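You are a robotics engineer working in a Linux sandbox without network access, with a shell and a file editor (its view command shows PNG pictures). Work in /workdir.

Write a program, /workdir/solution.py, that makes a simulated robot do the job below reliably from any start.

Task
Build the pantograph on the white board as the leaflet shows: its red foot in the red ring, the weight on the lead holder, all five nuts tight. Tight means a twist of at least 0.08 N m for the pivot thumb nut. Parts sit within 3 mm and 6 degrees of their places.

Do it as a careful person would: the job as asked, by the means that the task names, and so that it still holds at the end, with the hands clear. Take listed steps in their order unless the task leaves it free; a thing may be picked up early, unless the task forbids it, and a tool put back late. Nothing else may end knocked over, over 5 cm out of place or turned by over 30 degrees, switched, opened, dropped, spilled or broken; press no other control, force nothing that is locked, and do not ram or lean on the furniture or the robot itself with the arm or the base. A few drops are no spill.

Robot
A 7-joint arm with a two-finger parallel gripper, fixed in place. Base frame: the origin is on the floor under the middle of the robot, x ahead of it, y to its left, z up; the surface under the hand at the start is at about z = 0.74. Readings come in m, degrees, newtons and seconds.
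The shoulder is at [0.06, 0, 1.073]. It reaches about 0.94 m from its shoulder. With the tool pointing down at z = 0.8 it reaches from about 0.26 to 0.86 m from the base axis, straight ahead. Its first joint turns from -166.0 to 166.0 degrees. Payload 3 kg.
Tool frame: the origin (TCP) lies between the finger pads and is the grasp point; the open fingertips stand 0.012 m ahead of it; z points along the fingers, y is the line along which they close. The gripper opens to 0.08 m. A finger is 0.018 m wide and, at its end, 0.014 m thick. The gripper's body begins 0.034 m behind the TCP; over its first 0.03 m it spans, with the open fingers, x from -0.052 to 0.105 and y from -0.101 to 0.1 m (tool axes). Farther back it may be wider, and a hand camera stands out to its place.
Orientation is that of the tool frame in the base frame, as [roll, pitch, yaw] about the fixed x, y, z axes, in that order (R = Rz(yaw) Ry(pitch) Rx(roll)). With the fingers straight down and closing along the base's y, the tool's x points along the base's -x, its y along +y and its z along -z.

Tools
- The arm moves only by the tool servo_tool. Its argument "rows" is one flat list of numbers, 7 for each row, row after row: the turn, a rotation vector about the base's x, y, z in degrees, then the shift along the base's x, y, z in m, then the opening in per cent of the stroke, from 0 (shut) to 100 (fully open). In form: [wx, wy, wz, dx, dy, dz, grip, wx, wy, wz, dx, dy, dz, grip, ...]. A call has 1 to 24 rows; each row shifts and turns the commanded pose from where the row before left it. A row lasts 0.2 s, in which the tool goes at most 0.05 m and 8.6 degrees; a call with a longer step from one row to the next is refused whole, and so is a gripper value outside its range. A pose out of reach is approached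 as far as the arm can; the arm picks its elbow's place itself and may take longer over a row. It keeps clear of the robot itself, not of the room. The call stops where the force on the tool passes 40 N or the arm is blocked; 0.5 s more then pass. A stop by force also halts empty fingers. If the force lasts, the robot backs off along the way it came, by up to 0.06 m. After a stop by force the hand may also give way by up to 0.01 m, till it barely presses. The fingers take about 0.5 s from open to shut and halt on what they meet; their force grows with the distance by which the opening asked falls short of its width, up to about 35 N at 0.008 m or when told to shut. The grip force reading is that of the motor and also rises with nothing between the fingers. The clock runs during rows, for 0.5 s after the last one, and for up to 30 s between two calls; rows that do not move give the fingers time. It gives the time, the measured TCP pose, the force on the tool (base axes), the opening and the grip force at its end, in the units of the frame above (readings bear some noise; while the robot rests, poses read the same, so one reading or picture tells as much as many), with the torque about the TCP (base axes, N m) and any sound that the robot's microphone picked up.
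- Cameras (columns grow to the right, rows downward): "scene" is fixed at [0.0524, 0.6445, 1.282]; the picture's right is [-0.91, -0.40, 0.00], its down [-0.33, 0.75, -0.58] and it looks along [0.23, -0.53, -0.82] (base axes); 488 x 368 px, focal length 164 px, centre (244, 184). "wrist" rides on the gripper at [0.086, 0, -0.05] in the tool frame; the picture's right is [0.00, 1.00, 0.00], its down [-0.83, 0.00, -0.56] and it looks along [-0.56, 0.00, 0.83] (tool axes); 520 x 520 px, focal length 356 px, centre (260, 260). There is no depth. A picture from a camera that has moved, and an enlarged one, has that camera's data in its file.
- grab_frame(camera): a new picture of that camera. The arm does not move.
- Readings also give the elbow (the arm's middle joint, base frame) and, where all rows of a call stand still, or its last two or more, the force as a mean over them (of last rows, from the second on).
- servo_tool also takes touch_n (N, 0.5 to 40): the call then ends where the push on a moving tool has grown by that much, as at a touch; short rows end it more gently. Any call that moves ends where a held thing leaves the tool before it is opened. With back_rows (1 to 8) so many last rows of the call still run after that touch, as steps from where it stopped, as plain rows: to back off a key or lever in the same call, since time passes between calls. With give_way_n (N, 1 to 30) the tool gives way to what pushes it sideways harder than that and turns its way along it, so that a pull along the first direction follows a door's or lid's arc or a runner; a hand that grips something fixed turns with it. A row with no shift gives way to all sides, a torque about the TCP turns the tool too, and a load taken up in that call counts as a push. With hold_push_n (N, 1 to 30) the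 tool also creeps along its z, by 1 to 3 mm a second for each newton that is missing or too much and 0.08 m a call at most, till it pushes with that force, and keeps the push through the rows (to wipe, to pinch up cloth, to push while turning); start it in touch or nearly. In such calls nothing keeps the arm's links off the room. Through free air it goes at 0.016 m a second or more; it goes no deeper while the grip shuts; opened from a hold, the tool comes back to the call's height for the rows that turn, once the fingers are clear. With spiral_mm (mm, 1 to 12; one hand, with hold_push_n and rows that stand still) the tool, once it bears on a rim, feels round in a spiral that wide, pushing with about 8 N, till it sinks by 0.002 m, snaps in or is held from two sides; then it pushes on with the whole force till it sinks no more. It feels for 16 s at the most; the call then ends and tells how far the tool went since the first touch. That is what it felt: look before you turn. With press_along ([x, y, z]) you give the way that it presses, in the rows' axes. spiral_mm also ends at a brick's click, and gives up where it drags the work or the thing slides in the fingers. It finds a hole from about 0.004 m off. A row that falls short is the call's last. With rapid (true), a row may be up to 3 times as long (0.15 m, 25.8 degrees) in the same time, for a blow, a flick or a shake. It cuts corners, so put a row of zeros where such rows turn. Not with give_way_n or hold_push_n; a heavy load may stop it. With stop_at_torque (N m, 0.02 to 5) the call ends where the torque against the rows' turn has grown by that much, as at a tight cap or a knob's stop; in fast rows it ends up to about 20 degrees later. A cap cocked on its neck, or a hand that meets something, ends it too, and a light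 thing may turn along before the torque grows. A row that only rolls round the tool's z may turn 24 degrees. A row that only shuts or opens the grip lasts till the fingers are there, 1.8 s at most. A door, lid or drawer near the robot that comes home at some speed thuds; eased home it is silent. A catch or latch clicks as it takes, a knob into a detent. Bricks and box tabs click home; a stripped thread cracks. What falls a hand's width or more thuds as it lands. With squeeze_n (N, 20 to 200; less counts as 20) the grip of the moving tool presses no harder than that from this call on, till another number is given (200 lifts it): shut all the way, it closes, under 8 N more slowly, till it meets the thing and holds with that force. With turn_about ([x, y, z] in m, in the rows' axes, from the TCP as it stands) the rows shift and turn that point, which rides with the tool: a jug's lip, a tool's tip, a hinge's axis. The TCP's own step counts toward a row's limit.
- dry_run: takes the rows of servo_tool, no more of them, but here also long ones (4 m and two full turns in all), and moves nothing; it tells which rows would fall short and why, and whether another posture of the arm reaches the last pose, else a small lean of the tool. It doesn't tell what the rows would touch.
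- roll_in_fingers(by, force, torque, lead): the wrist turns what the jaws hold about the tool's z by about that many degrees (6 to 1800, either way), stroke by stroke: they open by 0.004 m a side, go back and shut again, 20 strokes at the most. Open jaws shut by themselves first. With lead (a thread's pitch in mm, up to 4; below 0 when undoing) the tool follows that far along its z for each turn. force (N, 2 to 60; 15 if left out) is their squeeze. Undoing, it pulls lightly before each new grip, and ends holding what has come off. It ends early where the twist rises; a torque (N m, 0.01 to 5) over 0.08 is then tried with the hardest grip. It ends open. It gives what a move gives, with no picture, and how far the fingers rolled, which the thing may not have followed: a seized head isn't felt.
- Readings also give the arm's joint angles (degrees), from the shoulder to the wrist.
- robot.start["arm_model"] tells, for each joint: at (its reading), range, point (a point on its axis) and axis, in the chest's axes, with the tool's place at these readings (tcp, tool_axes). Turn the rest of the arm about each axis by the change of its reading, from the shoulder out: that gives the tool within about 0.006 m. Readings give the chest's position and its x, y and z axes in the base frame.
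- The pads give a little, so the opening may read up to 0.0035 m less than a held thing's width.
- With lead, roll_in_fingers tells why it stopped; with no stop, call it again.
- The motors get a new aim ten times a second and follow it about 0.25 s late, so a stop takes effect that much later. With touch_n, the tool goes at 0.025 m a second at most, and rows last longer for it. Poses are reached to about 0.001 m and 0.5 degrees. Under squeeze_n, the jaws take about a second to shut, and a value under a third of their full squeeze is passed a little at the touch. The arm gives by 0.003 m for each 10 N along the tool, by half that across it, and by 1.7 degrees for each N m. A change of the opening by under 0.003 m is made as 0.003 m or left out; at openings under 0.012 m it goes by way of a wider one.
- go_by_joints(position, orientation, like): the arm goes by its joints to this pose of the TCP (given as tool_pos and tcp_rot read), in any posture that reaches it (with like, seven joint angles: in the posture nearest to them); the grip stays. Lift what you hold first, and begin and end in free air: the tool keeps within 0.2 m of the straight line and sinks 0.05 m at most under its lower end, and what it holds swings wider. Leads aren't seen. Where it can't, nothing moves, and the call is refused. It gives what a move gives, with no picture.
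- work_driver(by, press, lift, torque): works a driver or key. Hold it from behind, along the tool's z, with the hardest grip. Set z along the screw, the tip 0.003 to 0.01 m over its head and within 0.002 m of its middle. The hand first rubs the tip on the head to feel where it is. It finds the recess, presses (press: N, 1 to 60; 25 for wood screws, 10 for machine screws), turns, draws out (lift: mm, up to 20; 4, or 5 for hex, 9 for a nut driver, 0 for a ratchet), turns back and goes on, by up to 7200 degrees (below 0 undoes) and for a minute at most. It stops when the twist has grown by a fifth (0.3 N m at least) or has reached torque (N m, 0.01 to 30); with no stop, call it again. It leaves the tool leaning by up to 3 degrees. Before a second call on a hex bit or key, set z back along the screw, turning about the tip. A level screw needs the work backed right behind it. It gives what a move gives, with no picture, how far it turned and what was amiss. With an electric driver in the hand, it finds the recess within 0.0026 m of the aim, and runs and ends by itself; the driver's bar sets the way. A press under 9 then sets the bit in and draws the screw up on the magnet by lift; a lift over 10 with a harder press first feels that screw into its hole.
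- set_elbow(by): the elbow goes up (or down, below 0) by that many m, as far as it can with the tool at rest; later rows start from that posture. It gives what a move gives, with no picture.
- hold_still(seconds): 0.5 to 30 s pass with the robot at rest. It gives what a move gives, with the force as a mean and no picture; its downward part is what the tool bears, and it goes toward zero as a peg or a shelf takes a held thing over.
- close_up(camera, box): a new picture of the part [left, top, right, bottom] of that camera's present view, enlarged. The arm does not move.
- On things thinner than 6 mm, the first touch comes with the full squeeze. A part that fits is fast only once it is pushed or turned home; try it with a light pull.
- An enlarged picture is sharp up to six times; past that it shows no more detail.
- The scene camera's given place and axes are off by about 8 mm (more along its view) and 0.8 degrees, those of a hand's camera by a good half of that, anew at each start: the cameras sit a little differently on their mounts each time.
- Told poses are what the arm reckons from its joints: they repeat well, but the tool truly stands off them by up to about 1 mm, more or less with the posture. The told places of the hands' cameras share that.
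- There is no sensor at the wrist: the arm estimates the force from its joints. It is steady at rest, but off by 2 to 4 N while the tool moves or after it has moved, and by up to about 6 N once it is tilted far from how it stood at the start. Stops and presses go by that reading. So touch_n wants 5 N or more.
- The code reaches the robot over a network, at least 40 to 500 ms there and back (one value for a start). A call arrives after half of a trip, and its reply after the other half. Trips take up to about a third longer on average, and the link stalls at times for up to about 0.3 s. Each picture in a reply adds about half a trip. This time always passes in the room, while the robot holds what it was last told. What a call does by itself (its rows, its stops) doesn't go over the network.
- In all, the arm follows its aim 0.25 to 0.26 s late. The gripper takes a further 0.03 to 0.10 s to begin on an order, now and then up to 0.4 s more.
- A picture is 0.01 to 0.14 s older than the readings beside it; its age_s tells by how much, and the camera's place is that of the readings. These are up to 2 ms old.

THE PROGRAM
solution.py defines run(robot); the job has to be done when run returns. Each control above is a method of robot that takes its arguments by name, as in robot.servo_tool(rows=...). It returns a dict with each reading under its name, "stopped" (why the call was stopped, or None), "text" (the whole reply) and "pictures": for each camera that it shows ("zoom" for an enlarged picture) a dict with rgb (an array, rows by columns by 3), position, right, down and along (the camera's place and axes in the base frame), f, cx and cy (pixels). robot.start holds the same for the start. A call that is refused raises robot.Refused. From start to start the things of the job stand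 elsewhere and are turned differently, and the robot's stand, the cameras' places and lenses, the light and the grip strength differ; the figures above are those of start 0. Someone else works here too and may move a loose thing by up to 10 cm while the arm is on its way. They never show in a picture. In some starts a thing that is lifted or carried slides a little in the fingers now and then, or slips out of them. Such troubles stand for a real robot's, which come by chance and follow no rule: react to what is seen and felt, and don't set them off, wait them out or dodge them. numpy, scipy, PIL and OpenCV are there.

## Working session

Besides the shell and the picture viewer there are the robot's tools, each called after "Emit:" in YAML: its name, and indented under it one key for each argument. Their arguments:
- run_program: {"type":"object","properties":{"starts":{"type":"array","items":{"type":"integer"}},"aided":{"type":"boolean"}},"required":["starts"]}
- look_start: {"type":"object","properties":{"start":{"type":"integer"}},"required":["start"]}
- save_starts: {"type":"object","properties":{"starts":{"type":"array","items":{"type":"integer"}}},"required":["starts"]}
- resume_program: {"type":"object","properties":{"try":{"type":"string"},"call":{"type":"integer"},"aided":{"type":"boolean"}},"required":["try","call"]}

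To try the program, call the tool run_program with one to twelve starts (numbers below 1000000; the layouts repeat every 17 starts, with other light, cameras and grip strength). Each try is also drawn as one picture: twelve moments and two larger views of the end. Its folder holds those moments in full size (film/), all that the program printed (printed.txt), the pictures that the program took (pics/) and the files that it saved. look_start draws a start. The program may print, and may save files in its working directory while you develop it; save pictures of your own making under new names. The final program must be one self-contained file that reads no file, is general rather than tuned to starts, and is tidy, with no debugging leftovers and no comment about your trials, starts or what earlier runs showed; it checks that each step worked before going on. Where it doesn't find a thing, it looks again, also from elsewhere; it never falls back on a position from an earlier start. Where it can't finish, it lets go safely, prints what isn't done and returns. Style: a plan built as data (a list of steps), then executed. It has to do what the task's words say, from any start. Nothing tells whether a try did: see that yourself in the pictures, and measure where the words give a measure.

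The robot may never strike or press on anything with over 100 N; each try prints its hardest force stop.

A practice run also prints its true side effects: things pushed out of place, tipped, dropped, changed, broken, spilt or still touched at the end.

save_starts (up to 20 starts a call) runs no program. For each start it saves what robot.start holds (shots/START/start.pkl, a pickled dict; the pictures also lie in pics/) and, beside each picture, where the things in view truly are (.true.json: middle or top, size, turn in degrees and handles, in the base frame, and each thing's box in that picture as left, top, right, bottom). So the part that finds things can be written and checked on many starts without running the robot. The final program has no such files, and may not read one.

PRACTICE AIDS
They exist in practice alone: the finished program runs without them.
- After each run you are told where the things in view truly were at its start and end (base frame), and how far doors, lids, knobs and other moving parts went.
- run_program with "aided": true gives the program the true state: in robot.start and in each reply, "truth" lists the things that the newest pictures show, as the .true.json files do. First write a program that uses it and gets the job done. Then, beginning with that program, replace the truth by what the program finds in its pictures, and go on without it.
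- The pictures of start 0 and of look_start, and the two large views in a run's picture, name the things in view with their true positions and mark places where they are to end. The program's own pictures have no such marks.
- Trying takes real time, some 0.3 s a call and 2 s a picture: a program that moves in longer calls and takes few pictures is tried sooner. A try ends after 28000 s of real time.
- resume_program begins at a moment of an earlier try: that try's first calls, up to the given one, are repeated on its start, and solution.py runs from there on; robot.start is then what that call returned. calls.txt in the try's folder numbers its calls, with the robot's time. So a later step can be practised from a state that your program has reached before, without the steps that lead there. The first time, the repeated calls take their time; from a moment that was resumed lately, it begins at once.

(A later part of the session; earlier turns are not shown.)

View /workdir/tmp/a.png

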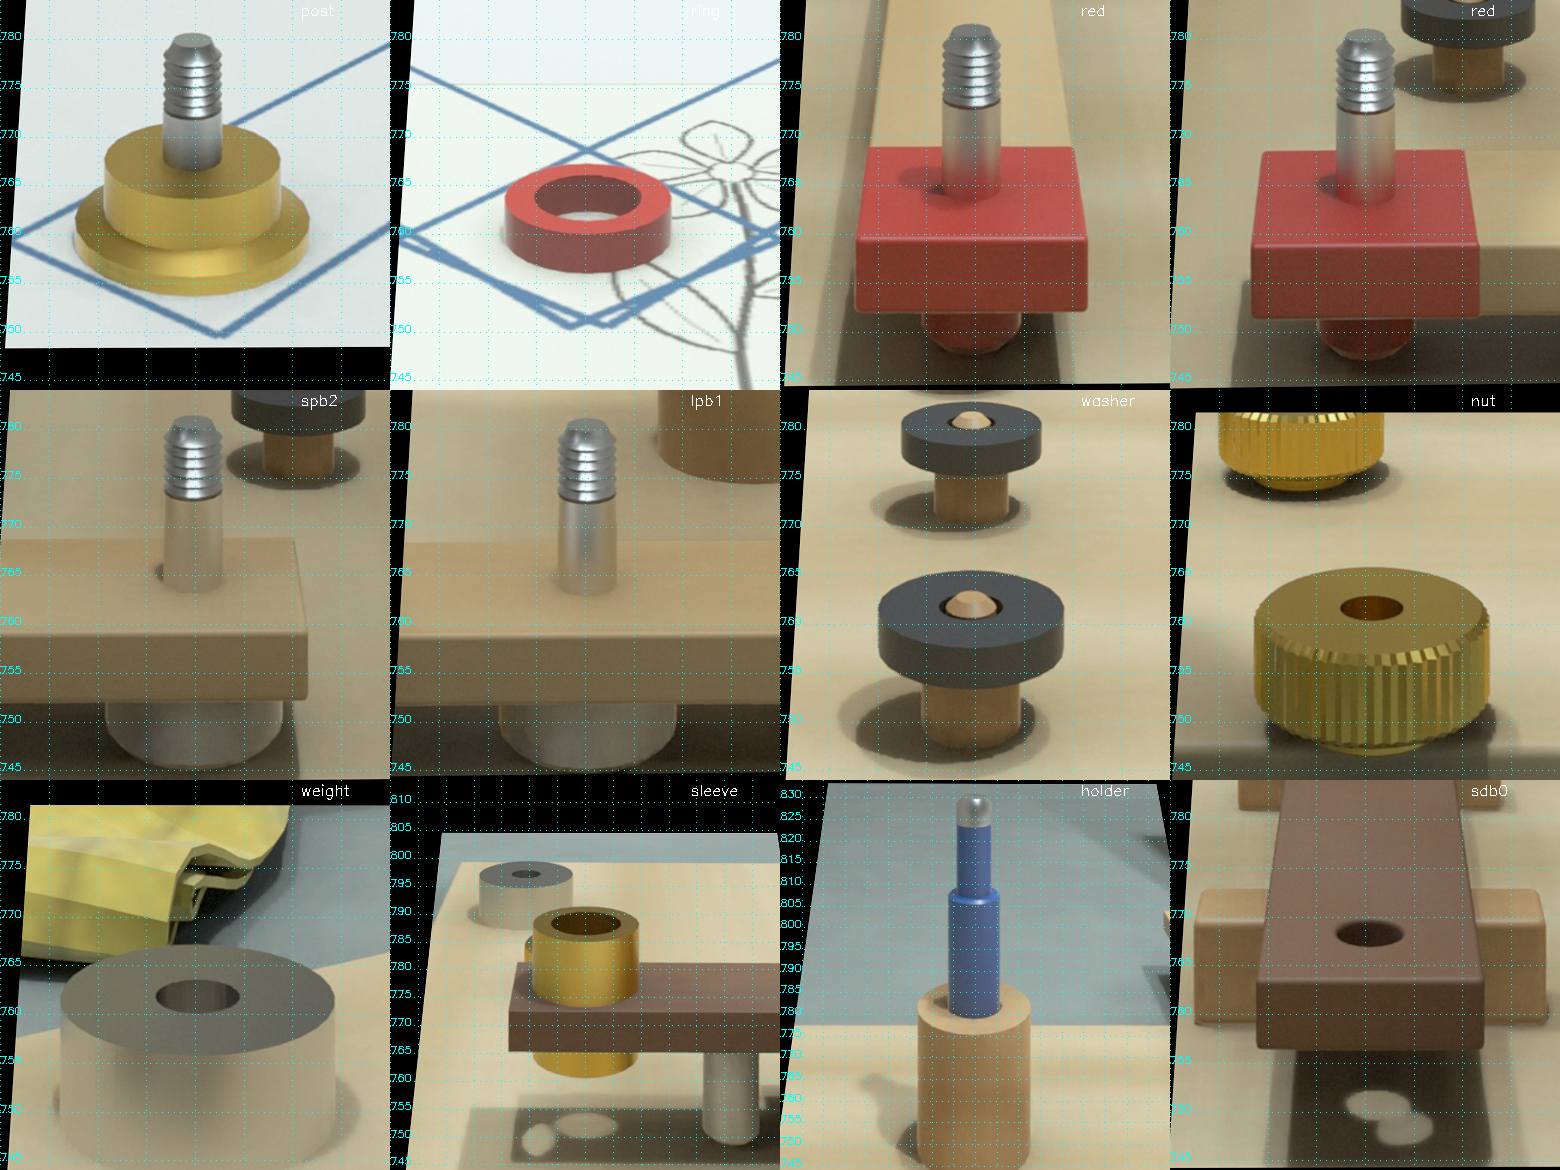

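```bash
cd /workdir; mkdir -p dev/src
cat > dev/src/a_head.py <<'E'
"""Builds the pantograph kit on its drawing board, in the order of the leaflet.

Lengths are in mm and angles in degrees. Poses are 4 x 4 matrices in the kit frame: its origin is the
middle of the white board's top, x runs from the post to the lead and y towards the leaflet.
"""
from dataclasses import dataclass, field

import cv2
import numpy as np
from scipy.optimize import least_squares
from scipy.spatial.transform import Rotation

# ---------------------------------------------------------------------------------------------
# The kit
# ---------------------------------------------------------------------------------------------

TRAY_Z, TABLE_Z = -10.0, -19.0
BOARD_HALF, TRAY_HALF = (195.0, 131.0), (430.0, 165.0)
TABLE_IN_BASE = 740.0
PITCH = 120.0
POST, RING, LEAD = np.array([-155.0, -75.0]), np.array([0.0, -75.0]), np.array([155.0, -75.0])
APEX = RING + [0.0, np.sqrt((2 * PITCH) ** 2 - 155.0 ** 2)]
LEFT, RIGHT = (POST + APEX) / 2, (APEX + LEAD) / 2
OUTLINE_HALF = 14.0
UP = np.array([0.0, 0.0, 1.0])


class Trouble(Exception):
    """A step did not work out."""


# ---------------------------------------------------------------------------------------------
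# Geometry
# ---------------------------------------------------------------------------------------------

def unit(v):
    v = np.asarray(v, float)
    return v / (np.linalg.norm(v, axis=-1, keepdims=True) + 1e-12)


def turn(vector):
    return Rotation.from_rotvec(np.asarray(vector, float), degrees=True).as_matrix()


def turn_of(matrix):
    return Rotation.from_matrix(matrix).as_rotvec(degrees=True)


def pose(position=(0, 0, 0), rotation=None):
    out = np.eye(4)
    out[:3, 3] = position
    if rotation is not None:
        out[:3, :3] = rotation
    return out


def flat_pose(xy, z, yaw=0.0):
    return pose([xy[0], xy[1], z], turn([0, 0, yaw]))


def inverse(frame):
    return pose(-frame[:3, :3].T @ frame[:3, 3], frame[:3, :3].T)


def apply(frame, points):
    return np.asarray(points, float) @ frame[:3, :3].T + frame[:3, 3]


def shifted(frame, offset):
    return pose(frame[:3, 3] + offset, frame[:3, :3])


def raised(frame, height):
    return shifted(frame, height * UP)


def bearing(v):
    return float(np.degrees(np.arctan2(v[1], v[0])))


def towards(angle):
    return np.array([np.cos(np.radians(angle)), np.sin(np.radians(angle)), 0.0])


def wrap(angle, low=-180.0):
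    return (angle - low) % 360.0 + low


def angle_between(a, b):
    return float(np.degrees(np.arccos(np.clip(unit(a) @ unit(b), -1, 1))))


def hand_rotation(heading, lean=0.0):
    """Fingers down, camera looking towards heading; a positive lean lifts the camera's side."""
    return turn([0, 0, heading]) @ turn([0, lean, 0]) @ np.diag([-1.0, 1.0, -1.0])


def heading_of(frame):
    return bearing(frame[:3, 1]) - 90.0


def floor_at(points):
    """Height of the board, the tray or the table under these points."""
    x, y = np.abs(np.asarray(points)[..., 0]), np.abs(np.asarray(points)[..., 1])
    on_tray = np.where((x <= TRAY_HALF[0]) & (y <= TRAY_HALF[1]), TRAY_Z, TABLE_Z)
    return np.where((x <= BOARD_HALF[0]) & (y <= BOARD_HALF[1]), 0.0, on_tray)


E
cat > dev/src/b_arm.py <<'E'
# ---------------------------------------------------------------------------------------------
# The arm and its camera
# ---------------------------------------------------------------------------------------------

def camera_pose(picture):
    axes = np.array([picture["right"], picture["down"], picture["along"]]).T
    return pose(1000 * np.array(picture["position"]), Rotation.from_matrix(axes).as_matrix())


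def tool_pose(reply):
    rotation = Rotation.from_euler("xyz", reply["tcp_rot"], degrees=True).as_matrix()
    return pose(1000 * np.array(reply["tool_pos"]), rotation)


class View:
    """A picture, with the poses of the camera and the tool that took it."""

    def __init__(self, picture, camera, tool):
        self.rgb = np.asarray(picture["rgb"])
        self.log = np.log(self.rgb.astype(np.float32) + 12.0)
        self.focal = picture["f"]
        self.centre = np.array([picture["cx"], picture["cy"]]) - 0.5
        self.told = camera_pose(picture)
        self.camera, self.tool = camera, tool
        self.opening = 80.0

    @property
    def eye(self):
        return self.camera[:3, 3]

    def project(self, points):
        local = (np.asarray(points, float) - self.eye) @ self.camera[:3, :3]
        return local[..., :2] / np.maximum(local[..., 2:], 1.0) * self.focal + self.centre

    def inside(self, pixels, margin=2):
        size = np.array(self.rgb.shape[1::-1])
        return ((pixels >= margin) & (pixels <= size - 1 - margin)).all(-1)

    def behind_fingers(self, points):
        """Whether a finger lies on the line of sight to each point."""
        back = inverse(self.tool)
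        eye, rays = apply(back, self.eye), apply(back, points)
        rays = rays - eye + 1e-9
        half, hidden = self.opening / 2, False
        for side in (-1, 1):
            for inner, outer, wide, top, tip in FINGER_BOXES:
                a = (np.array([-wide, side * (half + inner), top]) - eye) / rays
                b = (np.array([wide, side * (half + outer), tip]) - eye) / rays
                enter, leave = np.minimum(a, b).max(-1), np.maximum(a, b).min(-1)
                hidden = hidden | ((enter < leave) & (enter < 1))
        return hidden

    def sees(self, points, margin=2):
        return self.inside(self.project(points), margin) & ~self.behind_fingers(points)


def sample(image, pixels):
    grid = np.asarray(pixels, np.float32)
    flat = grid.reshape(grid.shape[0], -1, 2)
    values = cv2.remap(image, flat[..., 0], flat[..., 1], cv2.INTER_LINEAR, borderMode=cv2.BORDER_REPLICATE)
    return values.reshape(grid.shape[:-1] + image.shape[2:])


# A finger as boxes: inner and outer face from the pad, half width, upper and lower end along the tool's z.
FINGER_BOXES = [(-0.5, 16.0, 10.0, -10.0, 13.0), (6.0, 28.0, 12.0, -40.0, -6.0)]
FINGERTIP = 12.0
SHOULDER = np.array([60.0, 0.0, 1073.0])
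HEADING_RANGE = (-100.0, 192.0)
WRIST_RANGE = (270.0, 704.0)


class Arm:
    """Moves the tool in the kit frame and takes pictures with the hand camera."""

    def __init__(self, robot):
        self.robot = robot
        self.reply = robot.start
        self.measured = tool_pose(robot.start)
        self.commanded = self.measured.copy()
        self.opening = 1000 * robot.start["gripper_width"]
        picture = robot.start["pictures"]["wrist"]
        self.mount = inverse(self.measured) @ camera_pose(picture)
        self.lens = picture
        self.correction = np.eye(4)
        self.kit = pose([0, 0, TABLE_IN_BASE - TABLE_Z])

    @property
    def tool(self):
        return inverse(self.kit) @ self.measured

    @property
    def aim(self):
        return inverse(self.kit) @ self.commanded

    @property
    def width(self):
        return 1000 * self.reply["gripper_width"]

    @property
    def camera_in_tool(self):
        return self.mount @ self.correction

    def outward(self, point):
        """The heading that points from the shoulder to this point."""
        return bearing(np.asarray(point)[:2] - apply(inverse(self.kit), SHOULDER)[:2])

    def wrist_turn(self, tool):
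        return wrap(heading_of(tool) - self.outward(tool[:3, 3] - 210 * tool[:3, 2]), -135.0)

    def reaches(self, tool):
        along = tool[:3, 2]
        flange = tool[:3, 3] - 210 * along - apply(inverse(self.kit), SHOULDER)
        wrist = np.linalg.norm(flange - 88 * unit(flange - (flange @ along) * along))
        return (WRIST_RANGE[0] < wrist < WRIST_RANGE[1]
                and HEADING_RANGE[0] < self.wrist_turn(tool) < HEADING_RANGE[1])

    def call(self, control, **arguments):
        self.reply = getattr(self.robot, control)(**arguments)
        self.measured = tool_pose(self.reply)
        trace(control, arguments, self.reply)  #DBG
        return self.reply

    def between(self, start, end, step, step_turn=8.0):
        """Poses from start to end, turning the way that the wrist's range allows."""
        first = self.outward(start[:3, 3] - 210 * start[:3, 2])
        sweep = (wrap(self.outward(end[:3, 3] - 210 * end[:3, 2]) - first)
                 + self.wrist_turn(end) - self.wrist_turn(start))
        rest = turn_of(turn([0, 0, -sweep]) @ end[:3, :3] @ start[:3, :3].T)
        shift = end[:3, 3] - start[:3, 3]
        count = int(max(1, np.ceil(np.linalg.norm(shift) / step),
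                        np.ceil((abs(sweep) + np.linalg.norm(rest)) / step_turn)))
        return [pose(start[:3, 3] + s * shift, turn([0, 0, s * sweep]) @ turn(s * rest) @ start[:3, :3])
                for s in np.arange(1, count + 1) / count]

    def follow(self, poses, **options):
        """Runs through the poses, a row each. Returns why the robot stopped, or None."""
        for first in range(0, len(poses), 24):
            rows = []
            for target in poses[first:first + 24]:
                target = self.kit @ target
                rows += [*turn_of(target[:3, :3] @ self.commanded[:3, :3].T),
                         *(target[:3, 3] - self.commanded[:3, 3]) / 1000, min(100.0, self.opening / 0.8)]
                self.commanded = target
            stopped = self.call("servo_tool", rows=[float(v) for v in rows], **options)["stopped"]
            if stopped:
                self.commanded = self.measured.copy()
                return stopped
        self.settle(0.3)
        return None

    def settle(self, share):
        """Draws the reckoned command towards the measured pose, which scatters about the true command."""
        shift = self.measured[:3, 3] - self.commanded[:3, 3]
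        twist = turn_of(self.measured[:3, :3] @ self.commanded[:3, :3].T)
        if np.linalg.norm(shift) > 4 or np.linalg.norm(twist) > 2:
            share = 1.0
        self.commanded = pose(self.commanded[:3, 3] + share * shift, turn(share * twist) @ self.commanded[:3, :3])

    def move(self, *targets, step=40.0, **options):
        poses, start = [], self.aim
        for target in targets:
            poses += self.between(start, target, step)
            start = target
        return self.follow(poses, **options)

    def grip(self, opening, **options):
        self.opening = opening
        self.follow([self.aim], **options)

    def view_of(self, picture):
        told = inverse(self.kit) @ camera_pose(picture)
        view = View(picture, told @ self.correction, told @ inverse(self.mount))
        view.opening = self.width
        return view

    def photo(self, points=None, border=0.0):
        """A picture of the whole view, or one enlarged on these points and a border round them."""
        if points is not None:
            whole = View(self.lens, self.tool @ self.camera_in_tool, self.tool)
            points = np.atleast_2d(points)
            pixels = whole.project(points)
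            grow = border * whole.focal / ((points - whole.eye) @ whole.camera[:3, 2]).clip(30)[:, None]
            size = whole.rgb.shape[0]
            low, high = (pixels - 1.2 * grow).min(0).clip(0, size), (pixels + 1.2 * grow).max(0).clip(0, size)
            side = int(max(size / 6 + 1, (high - low).max()))
            if side < 0.9 * size:
                left, top = (int(v) for v in ((low + high - side) / 2).clip(0, size - side))
                reply = self.robot.close_up(camera="wrist", box=[left, top, left + side, top + side])
                return self.view_of(reply["pictures"]["zoom"])
        return self.view_of(self.robot.grab_frame(camera="wrist")["pictures"]["wrist"])

    def looking(self, point, distance, heading, lean, slant=None):
        """The tool pose whose camera sees the point, slant off the vertical or else in mid-picture."""
        rotation = hand_rotation(heading, lean)
        camera = self.camera_in_tool
        ray = rotation @ camera[:3, 2]
        if slant is not None:
            ray = np.sin(np.radians(slant)) * towards(heading) - np.cos(np.radians(slant)) * UP
        return pose(np.asarray(point) - distance * ray - rotation @ camera[:3, 3], rotation)


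E
cat > dev/src/c_board.py <<'E'
# ---------------------------------------------------------------------------------------------
# Finding the board and calibrating the camera on its printed outline
# ---------------------------------------------------------------------------------------------

def outline_samples():
    """Points on the long printed lines, clear of crossings, post and drawing, and their directions."""
    lines = []
    for a, b in ((POST, APEX), (APEX, LEAD), (RING, RIGHT), (RING, LEFT)):
        along = unit(b - a)
        for side in (-1, 1):
            lines.append((a + side * OUTLINE_HALF * np.array([-along[1], along[0]]), along, np.linalg.norm(b - a)))
    points, directions = [], []
    for start, along, length in lines:
        for s in np.arange(0, length, 4.0):
            p = start + s * along
            crossing = any(abs(along @ d) < 0.9 and abs(d[0] * (p - o)[1] - d[1] * (p - o)[0]) < 6
                           for o, d, _ in lines)
            joint = min(np.linalg.norm(p - j) for j in (LEFT, RIGHT, APEX)) < 25
            if not (crossing or joint or np.linalg.norm(p - POST) < 35 or np.linalg.norm(p - RING) < 55):
                points.append([*p, 0.0])
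                directions.append([*along, 0.0])
    return np.array(points), np.array(directions)


def plane_grid(centre, half, z, step):
    xs = np.arange(centre[0] - half[0], centre[0] + half[0], step)
    ys = np.arange(centre[1] - half[1], centre[1] + half[1], step)
    x, y = np.meshgrid(xs, ys)
    return np.stack([x, y, np.broadcast_to(z, x.shape)], -1)


def match_outline(view):
    """The share of the outline that shows at its best place in this view, and that place."""
    red = cv2.GaussianBlur(view.log[..., 0], (0, 0), 0.6)
    ridge = cv2.morphologyEx(red, cv2.MORPH_BLACKHAT, np.ones((7, 7), np.uint8))
    paper = cv2.dilate(cv2.GaussianBlur(view.log, (0, 0), 1.5), np.ones((5, 5), np.uint8))
    white = paper[..., 2].copy() - paper[..., 0] > -0.45
    lines = np.clip((ridge - 0.06) / 0.06, 0, 1) * white
    step, reach = 2.0, 110
    axis = view.camera[:3, 2]
    middle = view.eye - axis * view.eye[2] / axis[2]
    grid = plane_grid(middle, (500, 500), 0.0, step)
    flat = sample(cv2.dilate(lines.astype(np.float32), np.ones((2, 2), np.uint8)), view.project(grid))
    flat = cv2.dilate(flat * view.sees(grid), np.ones((3, 3), np.uint8))
    flat = cv2.GaussianBlur(flat, (0, 0), 1.0)
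    points, directions = outline_samples()
    across = np.cross(UP, directions)
    best = (0.0, None)
    for yaw in range(0, 360, 2):
        kernel = np.zeros((2 * reach + 1, 2 * reach + 1), np.float32)
        for offset, weight in ((0, 1.0), (-12, -0.5), (12, -0.5)):
            cells = np.round((points + offset * across) @ turn([0, 0, yaw]).T / step).astype(int) + reach
            np.add.at(kernel, (cells[:, 1], cells[:, 0]), weight / len(points))
        score = cv2.filter2D(flat, -1, kernel, borderType=cv2.BORDER_CONSTANT)
        cell = np.unravel_index(score.argmax(), score.shape)
        if score[cell] > best[0]:
            best = (float(score[cell]), flat_pose(grid[cell], 0.0, yaw))
    return best


def image_normals(view, points, directions):
    pixels = view.project(points)
    along = unit(view.project(points + 0.1 * directions) - pixels)
    return pixels, along, np.stack([-along[:, 1], along[:, 0]], -1)


def peak_offsets(profiles, index):
    """Parabolic refinement of one peak in each row."""
    rows, index = np.arange(len(index)), index.clip(1, profiles.shape[1] - 2)
    before, at, after = (profiles[rows, index + k] for k in (-1, 0, 1))
    return index + np.clip(0.5 * (before - after) / np.minimum(before - 2 * at + after, -1e-9), -1, 1)


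def find_lines(view, points, directions, reach):
    """For each point of the outline: whether a thin dark line is near it, where, and its normal."""
    pixels, along, normals = image_normals(view, points, directions)
    offsets = np.arange(-reach - 4, reach + 4.01, 0.25)
    across = pixels[:, None] + offsets[None, :, None] * normals[:, None]
    red = np.ascontiguousarray(view.log[..., 0])
    profiles = cv2.GaussianBlur(sum(sample(red, across + k * along[:, None]) for k in (-1, 0, 1)) / 3, (0, 1), 2.5)
    before, at, after = profiles[:, :-32], profiles[:, 16:-16], profiles[:, 32:]
    depth = (before + after) / 2 - at
    index = depth.argmax(1)
    found = (np.minimum(before, after) - at)[np.arange(len(index)), index] > 0.05
    offset = offsets[16] + 0.25 * peak_offsets(depth, index)
    return found & view.sees(points, 8), pixels + offset[:, None] * normals, normals


def calibrate(arm, views, reaches):
    """Fits the board's pose and the camera's mounting error to the views. Returns the median miss."""
    points, directions = outline_samples()
    free = len(views) > 2
    first_kit, first_correction = arm.kit, arm.correction
    prior = np.array([30, 30, 3 if free else 0.01, 10] + ([8] * 3 + [1] * 3 if free else [0.01] * 6))

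    def place(x):
        arm.kit = first_kit @ flat_pose(x[:2], x[2], x[3])
        arm.correction = first_correction @ pose(x[4:7], turn(x[7:]))
        for view in views:
            view.camera = inverse(arm.kit) @ view.told @ arm.correction
            view.tool = inverse(arm.kit) @ view.told @ inverse(arm.mount)

    def misses(x, seen):
        place(x)
        return np.concatenate([((view.project(points[ok]) - pixels[ok]) * normals[ok]).sum(1)
                               for view, (ok, pixels, normals) in zip(views, seen)] + [x / prior])

    x = np.zeros(10)
    for reach in reaches:
        place(x)
        seen = [find_lines(view, points, directions, reach) for view in views]
        fit = least_squares(misses, x, args=(seen,), loss="soft_l1", f_scale=0.4)
        x = fit.x
    place(x)
    if len(fit.fun) < 0.5 * len(points) * len(views):
        return np.inf
    return float(np.median(np.abs(fit.fun)))


def find_board(arm):
    """Looks round over the table till the printed outline shows, then calibrates on it."""
    first = arm.outward(arm.tool[:3, 3])
    arm.grip(80.0)
    for swing in (None, 0, 30, -30, 60, -60, 90, -90):
        if swing is not None:
            heading = float(np.clip(first + swing, -100, 100))
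            place = SHOULDER * [1, 1, 0] + 420 * towards(heading) + 370 * UP
            here = arm.aim
            arm.move(pose([*here[:2, 3], max(here[2, 3], 340)], here[:3, :3]), pose(place, hand_rotation(heading, 12)))
        view = arm.photo()
        score, place = match_outline(view)
        print("outline", swing, round(score, 2))  #DBG
        if score > 0.45:
            unknown = arm.kit
            arm.kit = arm.kit @ place
            if calibrate(arm, [view], (8, 5, 3)) < 1.5:
                break
            arm.kit = unknown
    else:
        raise Trouble("the drawing board was not found")
    outward = arm.outward([0, 0])
    for distance in (260, 300):
        views = []
        for heading, lean in ((0, 22), (-80, 0), (0, -8), (90, 5), (175, 12)):
            arm.move(arm.looking([0, 0, 0], distance + 2 * lean, outward + heading, lean))
            views.append(arm.photo())
            if len(views) == 1:
                calibrate(arm, views, (10, 5, 3))
        miss = calibrate(arm, views, (14, 8, 4, 3))
        print("calibrated", round(miss, 3), arm.kit[:3, 3].round(2), round(bearing(arm.kit[:3, 0]), 2), arm.correction[:3, 3].round(2), turn_of(arm.correction[:3, :3]).round(2))  #DBG
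        if miss < 0.6:
            return
    raise Trouble("the camera could not be calibrated on the board")


E
cat > dev/build.py <<'E'
import sys, glob, re
final = '--final' in sys.argv
extra = [a for a in sys.argv[1:] if not a.startswith('--')]
s = ''.join(open(f).read() for f in sorted(glob.glob('/workdir/dev/src/*.py')))
if final:
    s = ''.join(l for l in s.splitlines(True) if not l.rstrip().endswith('#DBG')).rstrip() + '\n'
else:
    s += '\n\n' + open('/workdir/dev/debug.py').read()
    for e in extra: s += '\n\n' + open(e).read()
open('/workdir/dev/lib.py' if '--lib' in sys.argv else '/workdir/solution.py', 'w').write(s)
E
cat > dev/debug.py <<'E'
import pickle
_log = open('trace.txt', 'w') if __name__ != 'lib' else None
def trace(control, arguments, reply):
    a = {k: (len(v) // 7 if k == 'rows' else v) for k, v in arguments.items()}
    extra = [l for l in reply['text'].splitlines() if not l.startswith(('t:', 'tool_pos', 'tcp_rot', 'wrist_force', 'ft_torque', 'gripper_width', 'grasp_force', 'joint angles', 'elbow', 'joints allow', 'chest', 'mean force'))]
    print(reply['t'], control, a, reply['tool_pos'], reply['tcp_rot'], 'F', reply['wrist_force'], 'T', reply['ft_torque'], 'w', reply['gripper_width'], reply['grasp_force'], 'q', reply['joint angles'], ' | '.join(extra), file=_log, flush=True)
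E
python3 dev/build.py --lib; cat > tmp/t.py <<'E'
import sys; sys.path.insert(0,'dev')
from lib import *
import time
class R: pass
for i in range(17):
    r=R(); r.start=pickle.load(open(f'shots/{i}/start.pkl','rb'))
    a=Arm(r); v=a.view_of(r.start['pictures']['wrist']); t=time.time()
    s,p=match_outline(v); a.kit=a.kit@p
    m=calibrate(a,[v],(8,5,3))
    print(i,round(s,2),round(m,2),a.kit[:3,3].round(1),round(bearing(a.kit[:3,0]),1),round(time.time()-t,1), a.mount[:3,3].round(1), v.focal)
E
python3 tmp/t.py
```

```text
0 0.91 0.29 [434.5 393.2 759. ] -44.9 1.7 [ 86.   -0.5 -50. ] 356.5
1 0.96 0.11 [633.  -83.6 759. ] -90.6 1.7 [ 87.2   0.2 -49.8] 356.5
2 0.26 inf [554.6 159.4 759. ] 84.9 1.6 [ 86.    0.1 -50.5] 356.5
3 0.29 inf [609.5  93.8 759. ] -175.6 1.7 [ 86.   -0.1 -50.2] 356.5
4 0.64 0.63 [361.6 329.2 759. ] -44.7 1.7 [ 86.1   0.3 -50.5] 356.5
5 0.9 0.23 [402.8 428.3 759. ] -45.1 1.7 [ 86.3   0.1 -50.7] 356.5
6 0.93 0.21 [502.7 328.5 759. ] -44.8 1.7 [ 86.2   0.  -50.9] 356.5
7 0.69 0.23 [476.9 428.2 759. ] -45.4 1.7 [ 86.3  -0.  -50.2] 356.5
8 0.94 0.12 [505.8 395.5 759. ] -45.4 1.7 [ 86.5   0.2 -50.4] 356.5
9 0.93 0.11 [433.6 321.4 759. ] -45.0 1.7 [ 86.    0.2 -50.3] 356.5
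10 0.75 0.29 [541.7 285.8 759. ] -44.7 1.7 [ 86.2  -0.2 -50.2] 356.5
11 0.24 inf [643.6  57.5 759. ] 84.7 1.6 [ 86.4  -0.4 -50.2] 356.5
12 0.46 0.05 [402.8 426.3 759. ] -44.9 1.5 [ 86.2  -0.3 -50.6] 356.5
13 0.26 inf [555.9 155.  759. ] 84.9 1.7 [ 86.1   0.1 -50.4] 356.5
14 0.25 inf [683.8  34.2 759. ] 84.6 1.5 [ 86.    0.  -50.4] 356.5
15 0.9 0.24 [471.6 287.  759. ] -45.0 1.6 [ 85.9  -0.1 -50.5] 356.5
16 0.29 inf [ 913.6 -197.6  759. ] 6.2 1.7 [ 86.1   0.2 -50.7] 356.5
```

```bash
cd /workdir; cat > tmp/t.py <<'E'
import sys; sys.path.insert(0,'dev')
from lib import *
for n,p,l in pickle.load(open('tmp/cal1.pkl','rb')):
    m=inverse(tool_pose(l))@camera_pose(p); print(m[:3,3].round(2), turn_of(m[:3,:3]).round(2), p['age_s'])
for i in range(6):
    s=pickle.load(open(f'shots/{i}/start.pkl','rb'))
    m=inverse(tool_pose(s))@camera_pose(s['pictures']['wrist']); print(m[:3,3].round(2), turn_of(m[:3,:3]).round(2))
E
python3 tmp/t.py
```

```text
[ 87.45   0.32 -49.92] [-26.98 -26.97  87.1 ] 0.031
[ 87.1   0.1 -49.5] [-27.01 -26.92  87.27] 0.022
[ 86.51   0.84 -49.9 ] [-26.8  -27.05  87.38] 0.047
[ 86.93   0.74 -49.9 ] [-26.62 -27.01  87.36] 0.039
[ 86.81   0.52 -49.69] [-26.88 -27.13  87.08] 0.03
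[ 86.92  -0.13 -49.87] [-26.86 -26.94  86.99] 0.022
[ 86.97   0.13 -49.71] [-26.82 -26.74  87.07] 0.039
[ 87.4  -0.7 -49.4] [-27.11 -26.73  87.01] 0.021
[ 87.4   -0.64 -49.6 ] [-26.93 -26.53  87.02] 0.046
[ 87.5    0.1  -49.85] [-26.89 -26.71  87.17] 0.037
[ 87.38   0.36 -49.92] [-26.94 -26.76  87.4 ] 0.029
[ 86.71   0.79 -49.75] [-26.82 -26.94  87.41] 0.045
[ 87.28   0.17 -49.9 ] [-26.97 -26.87  87.17] 0.045
[ 87.28   0.27 -49.9 ] [-26.97 -26.87  87.17] 0.021
[ 87.28   0.27 -49.9 ] [-26.97 -26.87  87.17] 0.034
[ 87.28   0.27 -49.9 ] [-26.97 -26.87  87.17] 0.014
[ 86.   -0.5 -50. ] [-26.75 -26.8   86.96]
[ 87.21   0.2  -49.75] [-26.91 -26.9   87.15]
[ 86.    0.1 -50.5] [-26.83 -26.82  87.1 ]
[ 86.   -0.1 -50.2] [-26.76 -26.84  87.07]
[ 86.1    0.25 -50.5 ] [-26.72 -26.76  87.09]
[ 86.3   0.1 -50.7] [-26.79 -26.74  86.99]
```

```bash
cd /workdir; cat > tmp/t.py <<'E'
import sys; sys.path.insert(0,'dev')
from lib import *
class R: pass
r=R(); r.start=pickle.load(open(f'shots/1/start.pkl','rb'))
D=[x for x in pickle.load(open('tmp/cal1.pkl','rb')) if x[0]=='cal']
for mode in ('cam','tool','toolpos_camrot','camp_toolrot'):
    a=Arm(r); a.kit=flat_pose([640,-80],759,-90)
    vs=[]
    for n,p,l in D:
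        v=a.view_of(p); t=tool_pose(l); c=v.told.copy()
        if mode=='tool': v.told=t@a.mount
        if mode=='toolpos_camrot': v.told=pose(t[:3,3]+c[:3,:3]@a.mount[:3,:3].T@a.mount[:3,3],c[:3,:3])
        if mode=='camp_toolrot': v.told=pose(c[:3,3],(t@a.mount)[:3,:3])
        vs.append(v)
    m=calibrate(a,vs,(14,8,4,3))
    print(mode,round(m,3),a.kit[:3,3].round(2),round(bearing(a.kit[:3,0]),2),a.camera_in_tool[:3,3].round(2),turn_of(a.correction[:3,:3]).round(2))
for n,p,l in D:
    t=tool_pose(l);c=camera_pose(p); 
    M=pose([86.98,0.1,-49.8],turn([-26.88,-26.88,87.2]))
    e=t@M
    print((c[:3,3]-e[:3,3]).round(2),turn_of(c[:3,:3]@e[:3,:3].T).round(2), l['joint angles'])
E
python3 tmp/t.py
```

```text
cam 0.18 [641.25 -79.65 759.01] -90.19 [ 78.04   0.99 -47.9 ] [-0.12  0.37 -0.28]
tool 0.279 [640.72 -80.24 760.31] -90.1 [ 78.29   0.99 -49.22] [-0.06  0.29 -0.29]
toolpos_camrot 0.208 [641.31 -80.02 759.16] -90.22 [ 77.81   1.17 -48.26] [-0.06  0.28 -0.26]
camp_toolrot 0.356 [640.4  -79.98 760.89] -89.8 [ 78.88  -0.15 -49.49] [-0.13  0.55 -0.53]
[-0.37  0.22  0.31] [ 0.02 -0.13  0.08] [-6.0, 24.2, -1.0, 88.4, -2.7, 92.1, -6.3]
[-0.12  0.   -0.3 ] [ 0.08 -0.1  -0.06] [-7.6, 1.7, -1.4, 134.9, 0.1, 43.4, -9.3]
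[-0.19  0.86  0.1 ] [-0.04 -0.1  -0.22] [-12.4, 7.3, -2.5, 127.6, 0.2, 45.2, -60.0]
[-0.64  0.05  0.1 ] [-0.09 -0.19 -0.21] [-17.1, 17.1, 1.5, 113.4, -0.6, 50.1, -105.5]
[-0.42  0.13 -0.17] [ 0.17 -0.15  0.1 ] [-1.4, 17.2, -2.3, 119.7, -28.2, 44.9, -72.7]
[ 0.22 -0.11  0.04] [ 0.   -0.06  0.21] [0.3, 18.8, -4.9, 106.9, -14.3, 68.6, -42.4]
[ 0.04  0.03 -0.08] [-0.04  0.12  0.15] [-2.3, -5.4, -7.7, 155.0, 6.5, 15.4, -16.0]
[-0.86 -0.27 -0.4 ] [ 0.07 -0.17  0.24] [-1.6, 4.7, -0.7, 131.2, 0.0, 44.1, 42.5]
[-0.74  0.42 -0.2 ] [ 0.17 -0.18  0.27] [3.1, 13.4, -3.0, 119.1, 1.0, 47.6, 89.7]
[-0.    0.47  0.23] [ 0.1  -0.12  0.04] [-11.5, 19.6, -1.4, 114.9, 25.6, 52.9, 60.0]
[-0.09  0.45  0.19] [ 0.14 -0.05 -0.17] [-9.3, 24.5, 0.5, 114.0, 7.4, 49.7, 30.8]
[ 0.27  0.69 -0.05] [-0.01  0.02 -0.22] [-12.9, 22.6, 4.8, 123.1, -3.1, 34.4, -5.9]
```

```bash
cd /workdir; python3 - <<'E'
s=open('dev/src/b_arm.py').read()
s=s.replace('''        self.measured = tool_pose(robot.start)
        self.commanded''','''        self.measured = tool_pose(robot.start)
        self.bias = np.eye(4)
        self.commanded''')
s=s.replace('''        self.measured = tool_pose(self.reply)
''','''        self.measured = nudged(tool_pose(self.reply), self.bias)
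''')
s=s.replace('''        shift = self.measured[:3, 3] - self.commanded[:3, 3]
        twist = turn_of(self.measured[:3, :3] @ self.commanded[:3, :3].T)
        if np.linalg.norm(shift) > 4 or np.linalg.norm(twist) > 2:
            share = 1.0
        self.commanded = pose(self.commanded[:3, 3] + share * shift, turn(share * twist) @ self.commanded[:3, :3])
''','''        shift, twist = gap(self.commanded, self.measured)
        if np.linalg.norm(shift) > 4 or np.linalg.norm(twist) > 2:
            share = 1.0
        self.commanded = nudged(self.commanded, pose(share * shift, turn(share * twist)))
''')
s=s.replace('''                rows += [*turn_of(target[:3, :3] @ self.commanded[:3, :3].T),
                         *(target[:3, 3] - self.commanded[:3, 3]) / 1000, min(100.0, self.opening / 0.8)]
''','''                shift, twist = gap(self.commanded, target)
                rows += [*twist, *shift / 1000, min(100.0, self.opening / 0.8)]
''')
s=s.replace('''    def view_of(self, picture):
        told = inverse(self.kit) @ camera_pose(picture)
''','''    def view_of(self, picture):
        """The picture as a view. Its camera data tell the tool's pose best, so the readings are tied to them."""
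        tool = camera_pose(picture) @ inverse(self.mount)
        shift, twist = gap(self.measured, tool)
        change = pose(shift, turn(twist))
        self.bias, self.commanded, self.measured = nudged(self.bias, change), nudged(self.commanded, change), tool
        told = inverse(self.kit) @ camera_pose(picture)
''')
open('dev/src/b_arm.py','w').write(s)
s=open('dev/src/a_head.py').read()
s=s.replace('''def bearing(v):''','''def nudged(frame, change):
    """The frame shifted, and turned about its own origin."""
    return pose(frame[:3, 3] + change[:3, 3], change[:3, :3] @ frame[:3, :3])


def gap(start, end):
    return end[:3, 3] - start[:3, 3], turn_of(end[:3, :3] @ start[:3, :3].T)


def bearing(v):''')
open('dev/src/a_head.py','w').write(s)
s=open('dev/src/c_board.py').read()
s=s.replace('''        views = []
        for heading''','''        views, mounts = [], []
        for heading''')
s=s.replace('''            if len(views) == 1:
                calibrate(arm, views, (10, 5, 3))
''','''            mounts.append(inverse(tool_pose(arm.reply)) @ views[-1].told)
            if len(views) == 1:
                calibrate(arm, views, (10, 5, 3))
        arm.mount = pose(np.mean(mounts, 0)[:3, 3], Rotation.from_matrix(np.array(mounts)[:, :3, :3]).mean().as_matrix())
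''')
open('dev/src/c_board.py','w').write(s)
E
cat > dev/x_survey.py <<'E'
def run(robot):
    arm = Arm(robot)
    truth = {}
    def note():
        for t in robot_last[0].get('truth', []) or []:
            truth[(t['name'], tuple(np.round(t['centre'], 2)))] = t
    robot_last = [robot.start]
    for nm in ('grab_frame', 'close_up'):
        def wrapf(f):
            def g(**kw):
                r = f(**kw); robot_last[0] = r; note(); return r
            return g
        setattr(robot, nm, wrapf(getattr(robot, nm)))
    note()
    find_board(arm)
    out = []
    def best(point, distance, headings, leans):
        for lean in leans:
            for h in headings:
                t = arm.looking(point, distance, arm.outward(point) + h, lean)
                if arm.reaches(t): return t
    def keep(tag, v):
        out.append(dict(tag=tag, rgb=v.rgb, f=v.focal, c=v.centre, camera=v.camera, tool=v.tool, opening=v.opening))
    for c in ((-345, 80), (-345, -100), (345, -100), (345, 80)):
        arm.move(best([*c, -10], 320, (0,), (28, 20, 12, 4, -4)))
        keep('survey', arm.photo())
    for t in list(truth.values()):
        if t['name'] == 'pivot thumb nut' and (t['tilt'] or t['foot_top_z'][0] < 0.745):
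            p = apply(inverse(arm.kit), 1000 * np.array(t['centre']))
            for h, lean in ((0, 25), (-80, 0), (60, 0), (170, 0)):
                arm.move(best(p, 180, (h,), (lean, lean - 10)))
                keep('nut', arm.photo(p, 22))
    pickle.dump(dict(views=out, kit=arm.kit, truth=list(truth.values()), cam=arm.camera_in_tool), open('data.pkl', 'wb'))
E
python3 dev/build.py dev/x_survey.py
```

```text
(no output)
```

Emit:
run_program:
  starts: [20,23]
  aided: true

```text
start 20: the program ran to its end; ended at 50 s after 28 calls; force stops 0; side effects: none; picture: runs/009_start20/film.png
truly, at the start (base frame, m): long pale bar middle [0.291, 0.501, 0.765], turned -138.0 degrees; short pale bar middle [0.172, 0.513, 0.765], turned 39.0 degrees; nylon washer middle [0.127, 0.559, 0.759], turned -45.0 degrees; nylon washer middle [0.17, 0.601, 0.759], turned -45.0 degrees; nylon washer middle [0.212, 0.644, 0.759], turned -45.0 degrees; nylon washer middle [0.254, 0.686, 0.759], turned -45.0 degrees; long dark bar middle [0.626, 0.166, 0.769], turned -141.0 degrees; short dark bar middle [0.654, 0.096, 0.764], turned 45.0 degrees; ring weight middle [0.767, 0.209, 0.755], turned -45.0 degrees; pivot thumb nut middle [0.744, 0.118, 0.755], turned 19.0 degrees; pivot thumb nut middle [0.74, 0.282, 0.755], turned 174.0 degrees; pivot thumb nut middle [0.802, 0.239, 0.755], turned -158.0 degrees; pivot thumb nut middle [0.728, 0.17, 0.755], turned -30.0 degrees; white drawing board middle [0.474, 0.361, 0.764], turned -45.0 degrees; pantograph kit board middle [0.474, 0.361, 0.76], turned -45.0 degrees; pantograph leaflet middle [0.669, 0.615, 0.873], turned -48.0 degrees
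truly, at the end (base frame, m): long pale bar middle [0.291, 0.501, 0.765], turned -138.0 degrees; short pale bar middle [0.172, 0.513, 0.765], turned 39.0 degrees; nylon washer middle [0.127, 0.559, 0.759], turned -45.0 degrees; nylon washer middle [0.17, 0.601, 0.759], turned -45.0 degrees; nylon washer middle [0.212, 0.644, 0.759], turned -45.0 degrees; nylon washer middle [0.254, 0.686, 0.759], turned -45.0 degrees; long dark bar middle [0.626, 0.166, 0.769], turned -141.0 degrees; short dark bar middle [0.654, 0.096, 0.764], turned 45.0 degrees; ring weight middle [0.767, 0.209, 0.755], turned -45.0 degrees; pivot thumb nut middle [0.618, -0.026, 0.751], turned 19.0 degrees; white drawing board middle [0.474, 0.361, 0.764], turned -45.0 degrees; pantograph kit board middle [0.474, 0.361, 0.76], turned -45.0 degrees
outline None 0.9
calibrated 0.112 [473.28 360.91 758.91] -45.52 [ 0.61 -1.08 -7.93] [ 0.03 -0.19  0.74]

start 23: the program ran to its end; ended at 45 s after 28 calls; force stops 0; side effects: none; picture: runs/009_start23/film.png
truly, at the start (base frame, m): long pale bar middle [0.332, 0.502, 0.765], turned 45.0 degrees; short pale bar middle [0.221, 0.666, 0.76], turned 67.0 degrees; nylon washer middle [0.163, 0.523, 0.759], turned -45.0 degrees; nylon washer middle [0.205, 0.566, 0.759], turned -45.0 degrees; nylon washer middle [0.247, 0.608, 0.759], turned -45.0 degrees; nylon washer middle [0.29, 0.651, 0.759], turned -45.0 degrees; long dark bar middle [0.704, 0.163, 0.769], turned -128.0 degrees; short dark bar middle [0.689, 0.06, 0.764], turned 45.0 degrees; lead holder middle [0.364, 0.626, 0.789], turned -45.0 degrees; ring weight middle [0.837, 0.208, 0.755], turned 80.0 degrees; pivot thumb nut middle [0.775, 0.118,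 0.755], turned 81.0 degrees; pivot thumb nut middle [0.688, -0.023, 0.755], turned -107.0 degrees; pivot thumb nut middle [0.756, 0.064, 0.755], turned -33.0 degrees; pivot thumb nut middle [0.886, 0.168, 0.755], turned 59.0 degrees; pivot thumb nut middle [0.571, -0.008, 0.746], turned -28.0 degrees
truly, at the end (base frame, m): long pale bar middle [0.332, 0.502, 0.765], turned 45.0 degrees; short pale bar middle [0.221, 0.666, 0.76], turned 67.0 degrees; long dark bar middle [0.704, 0.163, 0.769], turned -128.0 degrees; short dark bar middle [0.689, 0.06, 0.764], turned 45.0 degrees; ring weight middle [0.837, 0.208, 0.755], turned 80.0 degrees; pivot thumb nut middle [0.775, 0.118, 0.755], turned 81.0 degrees; pivot thumb nut middle [0.756, 0.064, 0.755], turned -33.0 degrees; pivot thumb nut middle [0.886, 0.168, 0.755], turned 59.0 degrees; pivot thumb nut middle [0.571, -0.008, 0.746], turned -28.0 degrees; white drawing board middle [0.509, 0.325, 0.764], turned -45.0 degrees; pantograph kit board middle [0.509, 0.325, 0.76], turned -45.0 degrees
outline None 0.92
calibrated 0.135 [508.25 325.96 761.49] -44.13 [ 1.23  2.66 -6.39] [ 0.09  0.55 -0.58]
```

```bash
cd /workdir; python3 - <<'E'
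s=open('dev/src/c_board.py').read()
a=s.index('    outward = arm.outward([0, 0])')
s=s[:a]+'''    outward = arm.outward([0, 0])
    for distance in (230, 270):
        views, mounts = [], []
        for target, heading, lean in CALIBRATION_VIEWS:
            arm.move(arm.looking([*target, 0], distance + 2 * lean, outward + heading, lean))
            views.append(arm.photo())
            mounts.append(inverse(tool_pose(arm.reply)) @ views[-1].told)
            if len(views) == 1:
                calibrate(arm, views, (10, 5, 3))
        mounts = np.array(mounts)
        arm.mount = pose(mounts[:, :3, 3].mean(0), Rotation.from_matrix(mounts[:, :3, :3]).mean().as_matrix())
        if calibrate(arm, views, (16, 8, 4), 3.0) < 0.6:
            break
    else:
        raise Trouble("the camera could not be calibrated on the board")
    print("calibrated", arm.kit[:3, 3].round(2), round(bearing(arm.kit[:3, 0]), 2), arm.camera_in_tool[:3, 3].round(2), turn_of(arm.correction[:3, :3]).round(2))  #DBG
    arm.opening = 30.0
    for spot in ((0, 15), (-120, 60)):
        level = pose([*spot, FINGERTIP], hand_rotation(outward))
        arm.move(raised(level, 60), raised(level, 25))
        arm.photo()
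        arm.move(raised(level, 7), step=5)
        touched = arm.move(raised(level, -7), step=0.7, touch_n=6)
        height = arm.tool[2, 3] - FINGERTIP
        arm.move(raised(level, 60))
        if touched and abs(height) < 6:
            arm.kit = raised(arm.kit, height)
            miss = calibrate(arm, views, (8, 4, 3))
            print("touched", round(miss, 3), arm.kit[:3, 3].round(2), round(bearing(arm.kit[:3, 0]), 2), arm.camera_in_tool[:3, 3].round(2), turn_of(arm.correction[:3, :3]).round(2))  #DBG
            return
    raise Trouble("the board was not felt where it was seen")


'''
s=s.replace('def calibrate(arm, views, reaches):','def calibrate(arm, views, reaches, height_doubt=0.01):')
s=s.replace('''    free = len(views) > 2
''','')
s=s.replace('''np.array([30, 30, 3 if free else 0.01, 10] + ([8] * 3 + [1] * 3 if free else [0.01] * 6))''','''np.array([30, 30, height_doubt, 10] + ([8] * 3 + [1] * 3 if len(views) > 2 else [0.01] * 6))''')
s=s.replace('''def outline_samples():''','''# Where the camera looks, its heading from straight out, and the hand's lean.
CALIBRATION_VIEWS = [((0, 0), 0, 25), ((110, 0), -85, 20), ((110, 0), 0, 0), ((-110, 0), 0, -10),
                     ((-90, 0), 90, 10), ((0, 0), 175, 25), ((70, 0), 175, 0)]


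def outline_samples():''')
open('dev/src/c_board.py','w').write(s)
E
python3 dev/build.py dev/x_survey.py
```

```text
(no output)
```

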